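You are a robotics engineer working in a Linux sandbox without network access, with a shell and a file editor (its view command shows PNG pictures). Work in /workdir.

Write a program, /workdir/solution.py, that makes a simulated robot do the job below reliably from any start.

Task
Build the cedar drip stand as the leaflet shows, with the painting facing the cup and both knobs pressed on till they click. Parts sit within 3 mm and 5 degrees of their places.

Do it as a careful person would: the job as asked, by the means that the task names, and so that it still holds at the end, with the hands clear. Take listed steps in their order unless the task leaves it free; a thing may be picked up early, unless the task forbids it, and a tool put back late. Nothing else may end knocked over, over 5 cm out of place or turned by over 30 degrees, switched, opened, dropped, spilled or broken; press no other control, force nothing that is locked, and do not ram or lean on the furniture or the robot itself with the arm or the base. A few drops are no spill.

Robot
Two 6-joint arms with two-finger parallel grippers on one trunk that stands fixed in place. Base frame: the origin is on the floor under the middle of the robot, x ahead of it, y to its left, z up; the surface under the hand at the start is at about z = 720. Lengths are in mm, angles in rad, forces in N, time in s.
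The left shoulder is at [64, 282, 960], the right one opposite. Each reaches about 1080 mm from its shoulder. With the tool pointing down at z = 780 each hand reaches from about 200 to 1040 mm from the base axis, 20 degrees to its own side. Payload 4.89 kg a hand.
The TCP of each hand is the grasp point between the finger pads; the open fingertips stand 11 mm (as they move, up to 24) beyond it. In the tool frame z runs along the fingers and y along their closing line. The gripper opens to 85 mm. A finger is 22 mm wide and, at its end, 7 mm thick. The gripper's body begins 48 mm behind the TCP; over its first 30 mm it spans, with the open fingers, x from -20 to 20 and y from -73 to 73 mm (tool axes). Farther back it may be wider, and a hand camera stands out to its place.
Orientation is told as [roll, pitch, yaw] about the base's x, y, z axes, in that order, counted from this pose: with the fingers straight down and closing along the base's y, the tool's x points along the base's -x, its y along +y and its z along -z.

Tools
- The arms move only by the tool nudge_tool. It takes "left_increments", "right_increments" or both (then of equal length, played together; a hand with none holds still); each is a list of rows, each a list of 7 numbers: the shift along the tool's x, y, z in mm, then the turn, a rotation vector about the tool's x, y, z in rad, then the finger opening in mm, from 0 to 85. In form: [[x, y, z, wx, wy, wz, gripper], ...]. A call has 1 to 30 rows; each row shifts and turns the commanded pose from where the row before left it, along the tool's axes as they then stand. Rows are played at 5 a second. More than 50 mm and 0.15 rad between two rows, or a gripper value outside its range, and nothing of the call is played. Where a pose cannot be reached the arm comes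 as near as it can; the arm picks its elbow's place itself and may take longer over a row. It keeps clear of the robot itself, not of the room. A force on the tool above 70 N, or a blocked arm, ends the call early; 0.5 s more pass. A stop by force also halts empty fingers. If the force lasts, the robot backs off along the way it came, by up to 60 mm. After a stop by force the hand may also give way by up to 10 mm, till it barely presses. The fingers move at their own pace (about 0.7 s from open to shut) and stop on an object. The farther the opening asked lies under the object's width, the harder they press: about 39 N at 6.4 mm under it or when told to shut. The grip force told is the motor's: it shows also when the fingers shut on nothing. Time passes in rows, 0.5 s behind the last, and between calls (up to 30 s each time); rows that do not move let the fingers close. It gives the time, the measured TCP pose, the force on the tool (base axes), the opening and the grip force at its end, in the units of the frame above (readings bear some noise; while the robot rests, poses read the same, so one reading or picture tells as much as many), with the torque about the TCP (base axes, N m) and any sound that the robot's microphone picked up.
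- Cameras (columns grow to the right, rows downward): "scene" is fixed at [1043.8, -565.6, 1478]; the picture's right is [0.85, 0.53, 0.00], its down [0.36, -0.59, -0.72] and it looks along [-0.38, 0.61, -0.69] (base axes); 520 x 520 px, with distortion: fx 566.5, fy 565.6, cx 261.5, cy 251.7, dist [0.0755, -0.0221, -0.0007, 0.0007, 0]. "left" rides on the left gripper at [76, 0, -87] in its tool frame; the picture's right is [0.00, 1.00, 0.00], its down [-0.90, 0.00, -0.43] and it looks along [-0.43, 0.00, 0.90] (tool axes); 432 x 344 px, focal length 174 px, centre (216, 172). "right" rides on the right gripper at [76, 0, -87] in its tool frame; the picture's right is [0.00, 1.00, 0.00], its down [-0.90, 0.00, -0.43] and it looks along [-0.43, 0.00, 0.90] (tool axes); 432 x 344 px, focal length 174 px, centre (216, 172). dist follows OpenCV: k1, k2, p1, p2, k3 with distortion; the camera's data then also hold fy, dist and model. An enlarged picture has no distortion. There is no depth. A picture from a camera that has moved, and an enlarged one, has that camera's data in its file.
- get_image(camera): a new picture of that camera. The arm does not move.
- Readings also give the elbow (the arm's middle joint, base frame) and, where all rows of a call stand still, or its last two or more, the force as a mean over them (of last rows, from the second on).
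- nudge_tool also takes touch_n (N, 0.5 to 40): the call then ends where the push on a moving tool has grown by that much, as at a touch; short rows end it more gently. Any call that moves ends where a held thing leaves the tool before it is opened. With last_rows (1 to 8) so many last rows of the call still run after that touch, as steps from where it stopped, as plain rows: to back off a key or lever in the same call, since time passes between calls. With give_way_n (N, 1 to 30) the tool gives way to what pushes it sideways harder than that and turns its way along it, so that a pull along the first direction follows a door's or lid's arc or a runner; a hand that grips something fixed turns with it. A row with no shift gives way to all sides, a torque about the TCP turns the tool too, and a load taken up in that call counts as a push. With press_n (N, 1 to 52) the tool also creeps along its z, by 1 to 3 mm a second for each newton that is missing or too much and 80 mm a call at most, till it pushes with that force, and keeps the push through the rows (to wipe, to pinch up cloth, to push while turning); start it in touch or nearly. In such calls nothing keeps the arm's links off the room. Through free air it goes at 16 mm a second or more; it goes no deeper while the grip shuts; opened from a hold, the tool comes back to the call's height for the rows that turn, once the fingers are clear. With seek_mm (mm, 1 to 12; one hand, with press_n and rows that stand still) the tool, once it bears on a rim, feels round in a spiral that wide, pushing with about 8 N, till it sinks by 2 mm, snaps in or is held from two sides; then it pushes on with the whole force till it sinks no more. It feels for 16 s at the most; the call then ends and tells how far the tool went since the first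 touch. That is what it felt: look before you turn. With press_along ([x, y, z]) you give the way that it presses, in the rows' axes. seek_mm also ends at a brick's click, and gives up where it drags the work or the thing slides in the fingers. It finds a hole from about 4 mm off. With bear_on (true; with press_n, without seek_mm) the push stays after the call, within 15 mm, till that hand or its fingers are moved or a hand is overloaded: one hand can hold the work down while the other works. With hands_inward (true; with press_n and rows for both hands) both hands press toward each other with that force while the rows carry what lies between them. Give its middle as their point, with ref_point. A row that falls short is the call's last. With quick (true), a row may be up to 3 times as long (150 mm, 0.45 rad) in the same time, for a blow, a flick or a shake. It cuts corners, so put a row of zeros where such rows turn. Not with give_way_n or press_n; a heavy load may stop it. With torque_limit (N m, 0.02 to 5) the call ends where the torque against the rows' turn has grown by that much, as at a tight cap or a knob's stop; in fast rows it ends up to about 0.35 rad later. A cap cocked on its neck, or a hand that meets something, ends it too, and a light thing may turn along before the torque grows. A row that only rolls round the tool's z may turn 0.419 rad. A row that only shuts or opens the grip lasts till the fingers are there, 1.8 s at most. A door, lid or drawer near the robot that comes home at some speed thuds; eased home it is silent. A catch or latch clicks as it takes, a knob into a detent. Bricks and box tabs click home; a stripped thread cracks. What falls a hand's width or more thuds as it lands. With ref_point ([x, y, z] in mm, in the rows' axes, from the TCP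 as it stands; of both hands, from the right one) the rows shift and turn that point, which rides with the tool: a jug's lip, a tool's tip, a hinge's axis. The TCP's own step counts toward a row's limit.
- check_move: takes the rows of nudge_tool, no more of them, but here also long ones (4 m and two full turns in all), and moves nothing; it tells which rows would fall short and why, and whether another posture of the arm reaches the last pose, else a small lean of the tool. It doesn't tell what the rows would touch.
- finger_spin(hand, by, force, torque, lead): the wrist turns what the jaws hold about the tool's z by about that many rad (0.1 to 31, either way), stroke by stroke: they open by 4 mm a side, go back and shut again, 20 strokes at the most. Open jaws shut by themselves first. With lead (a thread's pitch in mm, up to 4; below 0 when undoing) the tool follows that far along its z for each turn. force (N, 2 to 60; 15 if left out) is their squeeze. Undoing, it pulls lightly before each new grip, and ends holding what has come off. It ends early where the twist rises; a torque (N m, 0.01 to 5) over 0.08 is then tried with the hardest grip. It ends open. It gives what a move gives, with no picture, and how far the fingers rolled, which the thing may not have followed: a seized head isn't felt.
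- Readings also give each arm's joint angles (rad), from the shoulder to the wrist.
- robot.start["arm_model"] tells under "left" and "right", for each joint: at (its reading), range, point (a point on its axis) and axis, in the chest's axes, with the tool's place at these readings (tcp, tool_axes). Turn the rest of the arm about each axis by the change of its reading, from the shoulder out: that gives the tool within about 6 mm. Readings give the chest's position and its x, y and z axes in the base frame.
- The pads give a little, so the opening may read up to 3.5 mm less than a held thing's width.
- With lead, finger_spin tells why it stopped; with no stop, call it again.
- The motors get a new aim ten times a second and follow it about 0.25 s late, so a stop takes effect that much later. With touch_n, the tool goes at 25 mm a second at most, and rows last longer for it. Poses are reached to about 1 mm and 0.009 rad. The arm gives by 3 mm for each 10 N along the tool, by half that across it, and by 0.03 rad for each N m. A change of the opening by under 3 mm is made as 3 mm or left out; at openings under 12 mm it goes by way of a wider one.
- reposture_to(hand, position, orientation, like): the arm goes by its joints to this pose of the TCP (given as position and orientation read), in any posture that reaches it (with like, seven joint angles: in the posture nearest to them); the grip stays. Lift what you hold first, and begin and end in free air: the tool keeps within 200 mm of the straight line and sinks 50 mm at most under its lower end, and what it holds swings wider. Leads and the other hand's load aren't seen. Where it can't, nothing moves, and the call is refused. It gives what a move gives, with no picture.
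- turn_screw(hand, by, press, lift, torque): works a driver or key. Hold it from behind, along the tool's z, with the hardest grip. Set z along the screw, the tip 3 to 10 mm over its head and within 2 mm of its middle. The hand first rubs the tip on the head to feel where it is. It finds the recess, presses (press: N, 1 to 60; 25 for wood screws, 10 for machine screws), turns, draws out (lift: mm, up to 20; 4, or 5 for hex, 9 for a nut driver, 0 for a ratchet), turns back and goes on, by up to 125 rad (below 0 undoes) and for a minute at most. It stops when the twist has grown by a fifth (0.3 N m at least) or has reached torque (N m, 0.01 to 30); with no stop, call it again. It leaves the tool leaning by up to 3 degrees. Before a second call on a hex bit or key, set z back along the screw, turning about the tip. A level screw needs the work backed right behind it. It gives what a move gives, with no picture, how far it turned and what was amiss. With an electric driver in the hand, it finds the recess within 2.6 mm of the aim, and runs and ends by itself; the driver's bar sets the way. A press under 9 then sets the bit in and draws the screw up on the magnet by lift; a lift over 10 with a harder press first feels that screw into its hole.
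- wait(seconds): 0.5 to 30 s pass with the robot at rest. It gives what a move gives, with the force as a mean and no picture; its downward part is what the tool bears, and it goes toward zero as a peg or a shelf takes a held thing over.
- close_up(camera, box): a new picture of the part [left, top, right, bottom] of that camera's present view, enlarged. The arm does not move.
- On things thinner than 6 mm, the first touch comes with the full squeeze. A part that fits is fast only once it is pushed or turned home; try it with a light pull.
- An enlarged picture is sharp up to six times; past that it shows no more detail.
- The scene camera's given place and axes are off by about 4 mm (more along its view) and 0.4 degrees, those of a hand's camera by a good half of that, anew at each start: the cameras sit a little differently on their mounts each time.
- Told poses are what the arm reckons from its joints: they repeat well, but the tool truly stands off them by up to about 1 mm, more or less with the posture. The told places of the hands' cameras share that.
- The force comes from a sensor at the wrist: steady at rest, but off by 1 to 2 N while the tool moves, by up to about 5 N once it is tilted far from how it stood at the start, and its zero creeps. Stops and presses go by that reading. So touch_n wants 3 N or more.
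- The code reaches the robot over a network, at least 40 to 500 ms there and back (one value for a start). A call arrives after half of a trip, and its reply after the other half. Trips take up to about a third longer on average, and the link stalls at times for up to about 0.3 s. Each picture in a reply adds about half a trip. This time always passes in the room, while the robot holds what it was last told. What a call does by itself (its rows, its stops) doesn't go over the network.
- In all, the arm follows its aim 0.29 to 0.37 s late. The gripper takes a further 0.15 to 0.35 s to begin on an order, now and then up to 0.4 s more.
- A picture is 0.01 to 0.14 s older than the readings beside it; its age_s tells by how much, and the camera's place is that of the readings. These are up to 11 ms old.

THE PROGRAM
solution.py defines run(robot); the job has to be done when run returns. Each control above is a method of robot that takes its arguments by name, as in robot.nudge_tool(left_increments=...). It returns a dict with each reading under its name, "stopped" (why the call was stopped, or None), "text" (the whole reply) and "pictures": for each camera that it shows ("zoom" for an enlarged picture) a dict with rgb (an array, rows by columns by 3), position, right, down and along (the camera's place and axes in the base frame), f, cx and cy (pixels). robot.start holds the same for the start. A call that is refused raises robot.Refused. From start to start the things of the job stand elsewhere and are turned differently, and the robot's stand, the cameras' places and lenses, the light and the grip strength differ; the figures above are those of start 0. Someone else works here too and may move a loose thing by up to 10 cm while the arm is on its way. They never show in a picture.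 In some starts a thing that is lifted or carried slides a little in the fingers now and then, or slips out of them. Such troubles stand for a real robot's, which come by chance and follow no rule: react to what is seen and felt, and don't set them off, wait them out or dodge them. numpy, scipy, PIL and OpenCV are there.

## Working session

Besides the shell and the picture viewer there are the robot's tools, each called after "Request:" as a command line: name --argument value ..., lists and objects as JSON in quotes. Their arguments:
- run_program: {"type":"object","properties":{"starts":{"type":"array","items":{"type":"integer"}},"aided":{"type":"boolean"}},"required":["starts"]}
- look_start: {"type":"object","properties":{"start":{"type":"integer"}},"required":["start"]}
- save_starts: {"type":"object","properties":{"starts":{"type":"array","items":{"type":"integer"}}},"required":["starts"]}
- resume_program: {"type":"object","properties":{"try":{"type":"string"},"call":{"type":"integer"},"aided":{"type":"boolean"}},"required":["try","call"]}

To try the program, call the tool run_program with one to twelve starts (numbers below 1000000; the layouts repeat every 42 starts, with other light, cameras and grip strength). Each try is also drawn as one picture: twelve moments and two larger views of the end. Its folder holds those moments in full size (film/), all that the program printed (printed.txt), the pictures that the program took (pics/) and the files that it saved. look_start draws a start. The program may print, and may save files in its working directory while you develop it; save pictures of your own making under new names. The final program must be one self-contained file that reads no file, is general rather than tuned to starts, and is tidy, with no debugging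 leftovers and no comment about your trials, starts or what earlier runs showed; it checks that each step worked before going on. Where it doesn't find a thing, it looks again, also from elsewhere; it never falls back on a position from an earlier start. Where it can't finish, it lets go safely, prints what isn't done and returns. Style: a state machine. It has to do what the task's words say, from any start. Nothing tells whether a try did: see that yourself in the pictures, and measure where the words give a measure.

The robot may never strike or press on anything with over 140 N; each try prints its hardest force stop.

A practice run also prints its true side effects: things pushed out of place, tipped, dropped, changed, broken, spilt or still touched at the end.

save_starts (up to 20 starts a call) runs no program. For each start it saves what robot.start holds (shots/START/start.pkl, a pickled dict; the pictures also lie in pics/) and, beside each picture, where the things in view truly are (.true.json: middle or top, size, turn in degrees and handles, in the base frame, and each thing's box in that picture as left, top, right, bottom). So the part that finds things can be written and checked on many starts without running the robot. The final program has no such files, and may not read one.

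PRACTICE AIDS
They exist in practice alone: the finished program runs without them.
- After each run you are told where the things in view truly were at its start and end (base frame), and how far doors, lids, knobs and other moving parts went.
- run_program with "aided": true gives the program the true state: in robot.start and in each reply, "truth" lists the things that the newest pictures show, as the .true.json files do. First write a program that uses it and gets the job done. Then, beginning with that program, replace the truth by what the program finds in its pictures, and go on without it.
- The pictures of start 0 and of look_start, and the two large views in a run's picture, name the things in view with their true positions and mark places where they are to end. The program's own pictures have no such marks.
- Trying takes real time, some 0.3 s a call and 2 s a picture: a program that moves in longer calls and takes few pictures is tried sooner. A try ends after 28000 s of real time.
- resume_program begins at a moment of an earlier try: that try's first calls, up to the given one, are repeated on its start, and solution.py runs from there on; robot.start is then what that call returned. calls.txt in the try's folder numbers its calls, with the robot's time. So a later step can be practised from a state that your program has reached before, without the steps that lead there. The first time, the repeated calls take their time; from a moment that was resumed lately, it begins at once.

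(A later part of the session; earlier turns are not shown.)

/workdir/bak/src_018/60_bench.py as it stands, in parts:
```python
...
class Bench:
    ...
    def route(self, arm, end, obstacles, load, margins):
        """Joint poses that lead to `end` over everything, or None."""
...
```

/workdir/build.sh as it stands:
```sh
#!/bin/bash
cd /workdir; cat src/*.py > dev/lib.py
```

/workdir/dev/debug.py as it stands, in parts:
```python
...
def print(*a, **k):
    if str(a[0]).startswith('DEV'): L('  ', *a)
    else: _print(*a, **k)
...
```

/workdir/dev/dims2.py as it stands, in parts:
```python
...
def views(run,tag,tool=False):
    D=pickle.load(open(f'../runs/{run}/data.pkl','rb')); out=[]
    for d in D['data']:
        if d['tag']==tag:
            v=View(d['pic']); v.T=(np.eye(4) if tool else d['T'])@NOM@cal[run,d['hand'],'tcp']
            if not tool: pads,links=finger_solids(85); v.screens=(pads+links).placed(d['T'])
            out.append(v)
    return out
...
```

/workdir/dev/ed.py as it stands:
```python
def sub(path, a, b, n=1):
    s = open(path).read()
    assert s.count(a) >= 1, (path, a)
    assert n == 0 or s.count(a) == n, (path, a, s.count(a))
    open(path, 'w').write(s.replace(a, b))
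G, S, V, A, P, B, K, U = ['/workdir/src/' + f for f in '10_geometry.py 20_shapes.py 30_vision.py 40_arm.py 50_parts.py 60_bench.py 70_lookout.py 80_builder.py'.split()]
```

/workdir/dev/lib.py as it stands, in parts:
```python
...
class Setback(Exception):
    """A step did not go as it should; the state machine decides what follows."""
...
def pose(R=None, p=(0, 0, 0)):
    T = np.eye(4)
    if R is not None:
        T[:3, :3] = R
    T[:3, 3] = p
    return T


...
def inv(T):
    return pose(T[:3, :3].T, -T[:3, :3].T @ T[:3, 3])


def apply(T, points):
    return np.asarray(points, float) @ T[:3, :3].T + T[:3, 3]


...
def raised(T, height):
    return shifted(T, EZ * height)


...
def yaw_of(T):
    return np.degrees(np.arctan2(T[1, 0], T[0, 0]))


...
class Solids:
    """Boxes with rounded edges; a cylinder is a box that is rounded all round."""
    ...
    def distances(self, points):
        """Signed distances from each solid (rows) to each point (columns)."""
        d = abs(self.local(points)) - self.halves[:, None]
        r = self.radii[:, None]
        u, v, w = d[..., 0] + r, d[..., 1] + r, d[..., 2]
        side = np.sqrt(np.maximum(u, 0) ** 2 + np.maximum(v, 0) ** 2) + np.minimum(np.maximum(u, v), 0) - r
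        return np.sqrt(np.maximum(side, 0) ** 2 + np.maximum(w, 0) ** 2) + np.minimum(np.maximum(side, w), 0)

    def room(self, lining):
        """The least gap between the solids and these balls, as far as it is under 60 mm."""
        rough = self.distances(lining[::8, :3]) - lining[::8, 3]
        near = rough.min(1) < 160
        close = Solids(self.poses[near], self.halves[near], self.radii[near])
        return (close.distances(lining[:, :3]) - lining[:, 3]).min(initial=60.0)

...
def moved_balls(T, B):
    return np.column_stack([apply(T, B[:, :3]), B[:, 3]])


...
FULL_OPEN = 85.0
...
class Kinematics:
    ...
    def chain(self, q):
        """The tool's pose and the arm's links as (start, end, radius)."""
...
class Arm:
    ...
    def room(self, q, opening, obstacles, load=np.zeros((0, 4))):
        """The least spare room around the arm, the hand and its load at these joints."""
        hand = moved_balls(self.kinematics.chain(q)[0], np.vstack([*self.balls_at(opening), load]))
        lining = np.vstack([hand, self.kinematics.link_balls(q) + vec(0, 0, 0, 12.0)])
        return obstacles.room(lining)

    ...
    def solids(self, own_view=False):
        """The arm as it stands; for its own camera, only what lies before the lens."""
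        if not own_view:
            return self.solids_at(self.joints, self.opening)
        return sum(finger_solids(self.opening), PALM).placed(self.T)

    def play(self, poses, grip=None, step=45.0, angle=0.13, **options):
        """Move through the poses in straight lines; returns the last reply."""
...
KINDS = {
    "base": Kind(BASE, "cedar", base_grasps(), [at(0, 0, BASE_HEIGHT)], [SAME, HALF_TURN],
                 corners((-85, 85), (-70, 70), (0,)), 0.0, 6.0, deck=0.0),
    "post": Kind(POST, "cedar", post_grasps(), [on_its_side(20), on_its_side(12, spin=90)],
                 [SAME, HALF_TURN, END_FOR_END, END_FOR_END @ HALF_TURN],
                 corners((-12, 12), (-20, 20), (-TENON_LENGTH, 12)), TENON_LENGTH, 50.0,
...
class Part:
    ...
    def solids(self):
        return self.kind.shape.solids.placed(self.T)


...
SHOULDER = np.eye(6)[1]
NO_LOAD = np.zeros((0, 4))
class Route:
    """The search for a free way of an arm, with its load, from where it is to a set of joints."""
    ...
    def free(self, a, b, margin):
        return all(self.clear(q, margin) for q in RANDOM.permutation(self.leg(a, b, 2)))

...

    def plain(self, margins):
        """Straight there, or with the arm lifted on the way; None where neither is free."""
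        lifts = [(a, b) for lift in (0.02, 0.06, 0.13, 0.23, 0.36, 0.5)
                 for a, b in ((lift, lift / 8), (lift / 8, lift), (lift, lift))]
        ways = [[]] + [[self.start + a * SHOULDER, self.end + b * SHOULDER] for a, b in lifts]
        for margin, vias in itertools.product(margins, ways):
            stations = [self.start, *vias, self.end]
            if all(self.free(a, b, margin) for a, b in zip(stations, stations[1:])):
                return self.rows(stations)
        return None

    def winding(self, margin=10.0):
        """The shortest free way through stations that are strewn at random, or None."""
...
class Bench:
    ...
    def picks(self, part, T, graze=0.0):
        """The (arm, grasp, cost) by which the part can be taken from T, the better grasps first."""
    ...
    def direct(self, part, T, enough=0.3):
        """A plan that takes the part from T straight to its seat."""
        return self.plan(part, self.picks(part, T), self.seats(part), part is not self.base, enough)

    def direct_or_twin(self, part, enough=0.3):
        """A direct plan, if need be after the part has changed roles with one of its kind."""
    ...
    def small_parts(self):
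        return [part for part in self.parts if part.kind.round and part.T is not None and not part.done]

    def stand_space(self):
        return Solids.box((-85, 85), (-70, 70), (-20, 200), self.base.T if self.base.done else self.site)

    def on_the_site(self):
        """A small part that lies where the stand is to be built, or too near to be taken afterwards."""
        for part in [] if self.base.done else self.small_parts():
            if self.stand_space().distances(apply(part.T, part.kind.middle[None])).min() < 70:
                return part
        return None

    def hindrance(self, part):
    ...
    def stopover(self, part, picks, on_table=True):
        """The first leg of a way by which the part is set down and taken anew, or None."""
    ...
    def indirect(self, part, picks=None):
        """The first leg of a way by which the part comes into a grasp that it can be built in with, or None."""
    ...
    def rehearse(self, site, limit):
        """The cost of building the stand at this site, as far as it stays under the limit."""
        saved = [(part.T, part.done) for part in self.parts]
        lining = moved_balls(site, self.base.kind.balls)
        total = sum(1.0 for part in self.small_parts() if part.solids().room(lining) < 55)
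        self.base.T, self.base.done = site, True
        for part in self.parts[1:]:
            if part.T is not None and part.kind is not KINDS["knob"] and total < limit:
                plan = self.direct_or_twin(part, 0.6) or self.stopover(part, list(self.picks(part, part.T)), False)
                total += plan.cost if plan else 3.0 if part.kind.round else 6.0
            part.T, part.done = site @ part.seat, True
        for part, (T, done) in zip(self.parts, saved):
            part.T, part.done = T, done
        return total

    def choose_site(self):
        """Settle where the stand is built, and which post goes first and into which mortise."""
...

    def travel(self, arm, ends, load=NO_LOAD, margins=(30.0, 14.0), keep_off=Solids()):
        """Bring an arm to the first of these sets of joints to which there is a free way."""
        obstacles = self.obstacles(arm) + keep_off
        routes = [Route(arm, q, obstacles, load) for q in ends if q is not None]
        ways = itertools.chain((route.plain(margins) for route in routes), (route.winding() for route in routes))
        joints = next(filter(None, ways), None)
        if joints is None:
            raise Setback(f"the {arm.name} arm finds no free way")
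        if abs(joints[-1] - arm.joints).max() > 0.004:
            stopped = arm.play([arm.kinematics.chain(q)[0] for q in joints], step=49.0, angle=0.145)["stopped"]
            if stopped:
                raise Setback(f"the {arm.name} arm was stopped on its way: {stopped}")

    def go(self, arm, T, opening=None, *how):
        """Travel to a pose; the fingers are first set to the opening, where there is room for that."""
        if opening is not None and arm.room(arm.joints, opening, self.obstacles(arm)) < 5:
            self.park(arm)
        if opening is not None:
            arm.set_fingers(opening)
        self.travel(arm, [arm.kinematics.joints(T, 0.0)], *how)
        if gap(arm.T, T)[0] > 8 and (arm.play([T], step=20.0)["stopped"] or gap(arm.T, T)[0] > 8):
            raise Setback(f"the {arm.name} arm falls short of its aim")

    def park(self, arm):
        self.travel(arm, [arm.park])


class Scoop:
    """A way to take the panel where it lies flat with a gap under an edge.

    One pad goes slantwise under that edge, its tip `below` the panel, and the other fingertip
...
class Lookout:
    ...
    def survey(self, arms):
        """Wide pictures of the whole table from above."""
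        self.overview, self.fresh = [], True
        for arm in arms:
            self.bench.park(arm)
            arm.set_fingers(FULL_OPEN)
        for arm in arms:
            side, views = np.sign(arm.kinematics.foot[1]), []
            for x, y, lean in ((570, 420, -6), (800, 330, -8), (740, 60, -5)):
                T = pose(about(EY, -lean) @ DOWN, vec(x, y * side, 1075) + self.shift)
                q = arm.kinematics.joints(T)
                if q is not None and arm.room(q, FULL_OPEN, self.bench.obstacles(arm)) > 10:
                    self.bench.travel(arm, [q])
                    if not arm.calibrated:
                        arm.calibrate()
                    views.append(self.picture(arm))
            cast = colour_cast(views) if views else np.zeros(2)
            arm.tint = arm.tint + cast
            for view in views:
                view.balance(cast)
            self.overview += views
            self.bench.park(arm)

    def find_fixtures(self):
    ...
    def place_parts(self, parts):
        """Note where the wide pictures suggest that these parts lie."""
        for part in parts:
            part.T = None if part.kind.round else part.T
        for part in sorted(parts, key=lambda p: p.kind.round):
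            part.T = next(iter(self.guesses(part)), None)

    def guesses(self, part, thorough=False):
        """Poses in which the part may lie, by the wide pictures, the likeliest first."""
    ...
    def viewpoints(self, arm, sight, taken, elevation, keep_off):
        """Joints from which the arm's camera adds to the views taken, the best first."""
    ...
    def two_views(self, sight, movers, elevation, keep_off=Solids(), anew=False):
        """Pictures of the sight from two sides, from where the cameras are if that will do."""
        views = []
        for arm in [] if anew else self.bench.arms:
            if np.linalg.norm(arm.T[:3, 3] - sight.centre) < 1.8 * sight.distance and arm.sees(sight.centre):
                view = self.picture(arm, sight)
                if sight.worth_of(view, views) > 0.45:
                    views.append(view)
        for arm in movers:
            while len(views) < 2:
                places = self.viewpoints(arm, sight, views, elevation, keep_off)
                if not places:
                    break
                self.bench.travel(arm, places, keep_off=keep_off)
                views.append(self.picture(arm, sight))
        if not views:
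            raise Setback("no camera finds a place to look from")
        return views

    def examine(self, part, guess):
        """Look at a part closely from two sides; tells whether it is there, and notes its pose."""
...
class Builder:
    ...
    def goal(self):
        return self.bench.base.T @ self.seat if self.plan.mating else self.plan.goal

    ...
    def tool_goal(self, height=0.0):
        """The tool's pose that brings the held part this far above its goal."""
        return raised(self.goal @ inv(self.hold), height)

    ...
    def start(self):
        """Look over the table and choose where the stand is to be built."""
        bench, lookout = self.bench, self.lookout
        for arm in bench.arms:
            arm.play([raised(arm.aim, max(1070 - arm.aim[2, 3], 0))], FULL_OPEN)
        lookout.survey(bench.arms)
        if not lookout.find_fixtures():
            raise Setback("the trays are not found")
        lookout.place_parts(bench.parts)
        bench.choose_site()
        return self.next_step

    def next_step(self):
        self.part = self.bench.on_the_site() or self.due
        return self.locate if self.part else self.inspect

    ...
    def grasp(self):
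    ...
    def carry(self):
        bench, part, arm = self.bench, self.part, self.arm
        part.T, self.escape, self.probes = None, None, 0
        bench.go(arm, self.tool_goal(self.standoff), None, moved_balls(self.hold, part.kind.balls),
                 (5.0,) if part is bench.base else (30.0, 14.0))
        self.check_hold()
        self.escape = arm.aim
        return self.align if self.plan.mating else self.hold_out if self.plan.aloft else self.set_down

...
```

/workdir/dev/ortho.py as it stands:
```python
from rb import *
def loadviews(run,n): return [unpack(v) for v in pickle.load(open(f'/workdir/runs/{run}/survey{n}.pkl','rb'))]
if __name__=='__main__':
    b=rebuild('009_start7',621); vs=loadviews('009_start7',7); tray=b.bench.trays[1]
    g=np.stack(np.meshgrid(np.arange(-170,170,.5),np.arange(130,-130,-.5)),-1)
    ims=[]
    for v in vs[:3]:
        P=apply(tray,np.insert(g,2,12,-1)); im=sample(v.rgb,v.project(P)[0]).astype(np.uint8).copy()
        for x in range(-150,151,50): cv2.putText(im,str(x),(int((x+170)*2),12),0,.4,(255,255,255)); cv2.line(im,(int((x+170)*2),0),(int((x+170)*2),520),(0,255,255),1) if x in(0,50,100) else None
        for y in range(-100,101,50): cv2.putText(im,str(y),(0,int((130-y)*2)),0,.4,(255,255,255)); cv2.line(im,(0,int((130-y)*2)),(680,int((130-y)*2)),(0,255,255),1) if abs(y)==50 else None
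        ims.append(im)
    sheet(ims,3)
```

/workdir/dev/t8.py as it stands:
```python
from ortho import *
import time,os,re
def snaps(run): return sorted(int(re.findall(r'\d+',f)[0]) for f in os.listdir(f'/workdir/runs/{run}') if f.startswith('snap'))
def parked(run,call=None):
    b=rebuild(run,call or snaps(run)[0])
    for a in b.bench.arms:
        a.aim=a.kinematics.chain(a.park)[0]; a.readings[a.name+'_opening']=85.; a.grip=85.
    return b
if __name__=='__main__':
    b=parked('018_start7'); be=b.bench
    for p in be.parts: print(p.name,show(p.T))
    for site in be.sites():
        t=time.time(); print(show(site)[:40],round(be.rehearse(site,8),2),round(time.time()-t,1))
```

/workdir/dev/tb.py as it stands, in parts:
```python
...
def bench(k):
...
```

```bash
cd /workdir/dev && cat > /tmp/e1.py <<'E'
from ed import *
sub(B,'''    def plain(self, margins):
        """Straight there, or with the arm lifted on the way; None where neither is free."""
        lifts = [(a, b) for lift in (0.02, 0.06, 0.13, 0.23, 0.36, 0.5)
                 for a, b in ((lift, lift / 8), (lift / 8, lift), (lift, lift))]
        ways = [[]] + [[self.start + a * SHOULDER, self.end + b * SHOULDER] for a, b in lifts]
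        for margin, vias in itertools.product(margins, ways):
            stations = [self.start, *vias, self.end]
            if all(self.free(a, b, margin) for a, b in zip(stations, stations[1:])):
                return self.rows(stations)
        return None
''','''    def first_free(self, ways, margins):
        for margin, vias in itertools.product(margins, ways):
            stations = [self.start, *vias, self.end]
            if all(q is not None for q in vias) and all(self.free(a, b, margin) for a, b in zip(stations, stations[1:])):
                return self.rows(stations)
        return None

    def low(self):
        """Close over the table, if need be by a place where there is room to turn; or None."""
        kinematics, ways = self.arm.kinematics, [[]]
        first, last = (kinematics.chain(q)[0] for q in (self.start, self.end))
        for height, out, aside in itertools.product((0, 10, 25, 45), (0, 25, 50, 80, 120), (0, -30, 30)):
            middle = last[:3, 3] + (out, aside, height)
            poses = [raised(first, height), pose(first[:3, :3], middle), pose(last[:3, :3], middle), raised(last, height)]
            ways.append([kinematics.joints(T) for T in poses])
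        return self.first_free(ways, (4.0,))

    def plain(self):
        """Straight there, or with the arm lifted on the way; None where neither is free."""
        lifts = [(a, b) for lift in (0.02, 0.06, 0.13, 0.23, 0.36, 0.5)
                 for a, b in ((lift, lift / 8), (lift / 8, lift), (lift, lift))]
        return self.first_free([[]] + [[self.start + a * SHOULDER, self.end + b * SHOULDER] for a, b in lifts], (30, 14))
''')
sub(B,'''    def travel(self, arm, ends, load=NO_LOAD, margins=(30.0, 14.0), keep_off=Solids()):
        """Bring an arm to the first of these sets of joints to which there is a free way."""
        obstacles = self.obstacles(arm) + keep_off
        routes = [Route(arm, q, obstacles, load) for q in ends if q is not None]
        ways = itertools.chain((route.plain(margins) for route in routes), (route.winding() for route in routes))
        joints = next(filter(None, ways), None)
        if joints is None:
            raise Setback(f"the {arm.name} arm finds no free way")
        if abs(joints[-1] - arm.joints).max() > 0.004:
            stopped = arm.play([arm.kinematics.chain(q)[0] for q in joints], step=49.0, angle=0.145)["stopped"]
            if stopped:
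                raise Setback(f"the {arm.name} arm was stopped on its way: {stopped}")
''','''    def travel(self, arm, ends, load=NO_LOAD, low=False, keep_off=Solids()):
        """Bring an arm to the first of these sets of joints to which there is a free way; tells whether there is one."""
        obstacles = self.obstacles(arm) + keep_off
        routes = [Route(arm, q, obstacles, load) for q in ends if q is not None]
        searches = [Route.low] * low + [Route.plain, Route.winding]
        joints = next(filter(None, (search(route) for search in searches for route in routes)), None)
        if joints is not None and abs(joints[-1] - arm.joints).max() > 0.004:
            stopped = arm.play([arm.kinematics.chain(q)[0] for q in joints], step=49.0, angle=0.145)["stopped"]
            if stopped:
                raise Setback(f"the {arm.name} arm was stopped on its way: {stopped}")
        return joints is not None
''')
sub(B,'''        self.travel(arm, [arm.kinematics.joints(T, 0.0)], *how)
''','''        if not self.travel(arm, [arm.kinematics.joints(T, 0.0)], *how):
            raise Setback(f"the {arm.name} arm finds no free way")
''')
sub(B,'''    def park(self, arm):
        self.travel(arm, [arm.park])
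''','''    def park(self, arm):
        """Take the arm out of the way, and the other one first if that is free and hinders it."""
        other = self.other(arm)
        if not self.travel(arm, [arm.park]):
            if other.grips or not self.travel(other, [other.park]) or not self.travel(arm, [arm.park]):
                raise Setback(f"the {arm.name} arm finds no free way")
''')
sub(K,'''                if q is not None and arm.room(q, FULL_OPEN, self.bench.obstacles(arm)) > 10:
                    self.bench.travel(arm, [q])
''','''                if q is not None and arm.room(q, FULL_OPEN, bench.obstacles(arm)) > 10 and bench.travel(arm, [q]):
''')
sub(K,'''        self.overview, self.fresh = [], True
        for arm in arms:
            self.bench.park(arm)
''','''        bench, self.overview, self.fresh = self.bench, [], True
        for arm in arms:
            bench.park(arm)
''')
sub(K,'''            self.overview += views
            self.bench.park(arm)
''','''            self.overview += views
            bench.park(arm)
''')
sub(K,'''                places = self.viewpoints(arm, sight, views, elevation, keep_off)
                if not places:
                    break
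                self.bench.travel(arm, places, keep_off=keep_off)
                views.append''','''                if not self.bench.travel(arm, self.viewpoints(arm, sight, views, elevation, keep_off), keep_off=keep_off):
                    break
                views.append''')
sub(U,'''        bench.go(arm, self.tool_goal(self.standoff), None, moved_balls(self.hold, part.kind.balls),
                 (5.0,) if part is bench.base else (30.0, 14.0))
''','''        bench.go(arm, self.tool_goal(self.standoff), None, moved_balls(self.hold, part.kind.balls), part is bench.base)
''')
sub(B,'''    def on_the_site(self):
        """A small part that lies where the stand is to be built, or too near to be taken afterwards."""
        for part in [] if self.base.done else self.small_parts():
            if self.stand_space().distances(apply(part.T, part.kind.middle[None])).min() < 70:
                return part
        return None
''','''    @contextlib.contextmanager
    def imagining(self):
        """What is noted about the parts within this block is forgotten after it."""
        saved = [(part.T, part.done) for part in self.parts]
        try:
            yield
        finally:
            for part, (T, done) in zip(self.parts, saved):
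                part.T, part.done = T, done

    def cut_off(self, part):
        """Whether the stand, as it will be at this part's turn, would hinder taking it."""
        with self.imagining():
            for earlier in itertools.takewhile(lambda other: other.kind is not part.kind, self.parts):
                earlier.T, earlier.done = self.site @ earlier.seat, True
            return not any(cost < 2.5 for _, _, cost in self.picks(part, part.T))

    def in_the_way(self):
        """A small part that has to be put aside before the stand is begun: on its site, or cut off by it."""
        for part in [] if self.base.done else self.small_parts():
            if self.stand_space().distances(apply(part.T, part.kind.middle[None])).min() < 70:
                return part
            if not part.grasped and self.cut_off(part) and self.indirect(part):
                return part
        return None
''')
sub(B,'''        saved = [(part.T, part.done) for part in self.parts]
        lining = moved_balls(site, self.base.kind.balls)
        total = sum(1.0 for part in self.small_parts() if part.solids().room(lining) < 55)
        self.base.T, self.base.done = site, True
        for part in self.parts[1:]:
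            if part.T is not None and part.kind is not KINDS["knob"] and total < limit:
                plan = self.direct_or_twin(part, 0.6) or self.stopover(part, list(self.picks(part, part.T)), False)
                total += plan.cost if plan else 3.0 if part.kind.round else 6.0
            part.T, part.done = site @ part.seat, True
        for part, (T, done) in zip(self.parts, saved):
            part.T, part.done = T, done
        return total
''','''        lining = moved_balls(site, self.base.kind.balls)
        total = sum(1.0 for part in self.small_parts() if part.solids().room(lining) < 55)
        with self.imagining():
            self.base.T, self.base.done = site, True
            for part in self.parts[1:]:
                if part.T is not None and part.kind is not KINDS["knob"] and total < limit:
                    plan = self.direct_or_twin(part, 0.6) or self.stopover(part, list(self.picks(part, part.T)), False)
                    total += plan.cost if plan else 3.0 if part.kind.round else 6.0
                part.T, part.done = site @ part.seat, True
        return total
''')
sub(U,"self.bench.on_the_site() or self.due","self.bench.in_the_way() or self.due")
sub(U,'''        lookout.place_parts(bench.parts)
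        bench.choose_site()
''','''        lookout.place_parts(bench.parts)
        for part in bench.small_parts():
            any(lookout.examine(part, guess) for guess in lookout.guesses(part))
        bench.choose_site()
''')
sub(K,'''        for part in parts:
            part.T = None if part.kind.round else part.T
        for part in sorted(parts, key=lambda p: p.kind.round):
            part.T = next(iter(self.guesses(part)), None)
''','''        known = [(part.kind, part.T) for part in parts if part.kind.round and part.T is not None]
        for part in parts:
            part.T = None if part.kind.round else part.T
        for part in sorted(parts, key=lambda p: p.kind.round):
            part.T = next(iter(self.guesses(part)), None)
            for kind, T in known if part.T is not None else []:
                if kind is part.kind and np.hypot(*(apply(T, kind.middle) - apply(part.T, kind.middle))[:2]) < 10:
                    part.T = T
''')
E
PYTHONPATH=. python /tmp/e1.py && ../build.sh && cat > s9.py <<'E'
from t8 import *
import sys
for r in sorted(os.listdir('/workdir/runs')):
    if r[:3] not in ('018','021','032','034'): continue
    L=open(f'/workdir/runs/{r}/log.txt').read()
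    m=re.search(r'== choose_way \[base\] call (\d+)',L); c=[s for s in snaps(r) if s<=int(m.group(1))][-1]
    b=parked(r,c); be=b.bench; base=be.base
    plan=be.direct(base,base.T); arm=plan.arm; hold=inv(plan.grasp.T)
    arm.aim=raised(base.T@plan.grasp.T,6); arm.grip=51; arm.readings[arm.name+'_opening']=59; T0=base.T; base.T=None
    rt=Route(arm,arm.kinematics.joints(raised(plan.goal@plan.grasp.T,6)),be.obstacles(arm),moved_balls(hold,base.kind.balls)); t=time.time()
    out=[]
    for rows in (rt.low(),rt.plain()):
        out.append(rows and (len(rows),round(max(arm.kinematics.chain(q)[0][2,3] for q in rows)-arm.aim[2,3]),round(min(arm.kinematics.chain(q)[0][2,3] for q in rows)-arm.aim[2,3])))
    print(r,round(yaw_of(T0)),round(yaw_of(plan.goal)),out,round(time.time()-t,1))
E
python s9.py
```

```text
018_start13 -10 -138 [(19, 0, -1), (23, 15, -1)] 0.1
018_start2 161 -141 [(59, 11, 1), (57, 168, 1)] 0.7
018_start4 102 -137 [(49, 10, 0), (47, 171, 0)] 0.6
018_start5 -69 -134 [(10, 1, 0), (14, 14, 1)] 0.1
018_start6 89 -141 [(54, 11, 0), (39, 48, 0)] 0.6
018_start7 162 32 [(33, 13, 3), (23, 16, 3)] 0.2
021_start1 105 -134 [(48, 11, 1), (47, 147, 1)] 0.6
021_start10 11 -139 [(23, 0, 0), (27, 14, 0)] 0.1
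021_start11 90 -139 [(48, 10, 0), (38, 15, 0)] 0.4
021_start3 71 -140 [(51, 11, 1), (35, 16, 1)] 0.5
021_start7 162 -171 [(18, 3, 0), (12, 16, 3)] 0.1
021_start8 91 -145 [(48, 10, 0), (39, 14, 0)] 0.4
032_start44 161 -165 [(9, 2, 0), (13, 15, 2)] 0.1
032_start46 101 -137 [(49, 11, 1), (47, 171, 1)] 0.6
032_start50 91 -169 [(52, 12, 2), (43, 16, 2)] 0.4
032_start54 -165 -145 [(4, 2, 0), (4, 2, 0)] 0.0
032_start58 -99 -154 [(9, 0, 0), (13, 15, 0)] 0.1
032_start60 -106 -150 [(7, 2, 0), (11, 13, 2)] 0.1
034_start20 124 -146 [(50, 11, 1), (52, 173, 1)] 0.5
034_start21 84 -138 [(50, 10, 0), (37, 16, 0)] 0.5
034_start22 103 -134 [(52, 12, 2), (39, 45, 2)] 0.3
034_start23 91 178 [(30, 3, 0), (17, 15, 2)] 0.2
034_start24 77 -151 [(49, 11, 1), (39, 46, 1)] 0.4
034_start25 -12 -171 [(24, 0, 0), (28, 14, 0)] 0.1
```

```bash
cd /workdir && ls && cat mk.sh build.sh && wc -l src/*.py
```

```text
__pycache__
bak
build.sh
dev
mk.sh
mkd.sh
mont.py
pics
runs
shots
solution.py
src
start0
tab.py
#!/bin/bash
# usage: mk.sh [STOP_AFTER] [RESUME]
cd /workdir; ./build.sh
{ cat dev/lib.py; echo; echo "STOP_AFTER='$1'; RESUME='$2'"; echo "STATES='start next_step locate choose_way grasp slide scoop lift hold_out carry set_down align insert release press check recover give_up inspect finish'.split()"; cat dev/debug.py; } > solution.py
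python -m py_compile solution.py && python -m pyflakes dev/lib.py 2>/dev/null; true
#!/bin/bash
cd /workdir; cat src/*.py > dev/lib.py
   198 src/10_geometry.py
   250 src/20_shapes.py
   345 src/30_vision.py
   283 src/40_arm.py
   225 src/50_parts.py
   449 src/60_bench.py
    84 src/65_lever.py
   276 src/70_lookout.py
   578 src/80_builder.py
  2688 total
```

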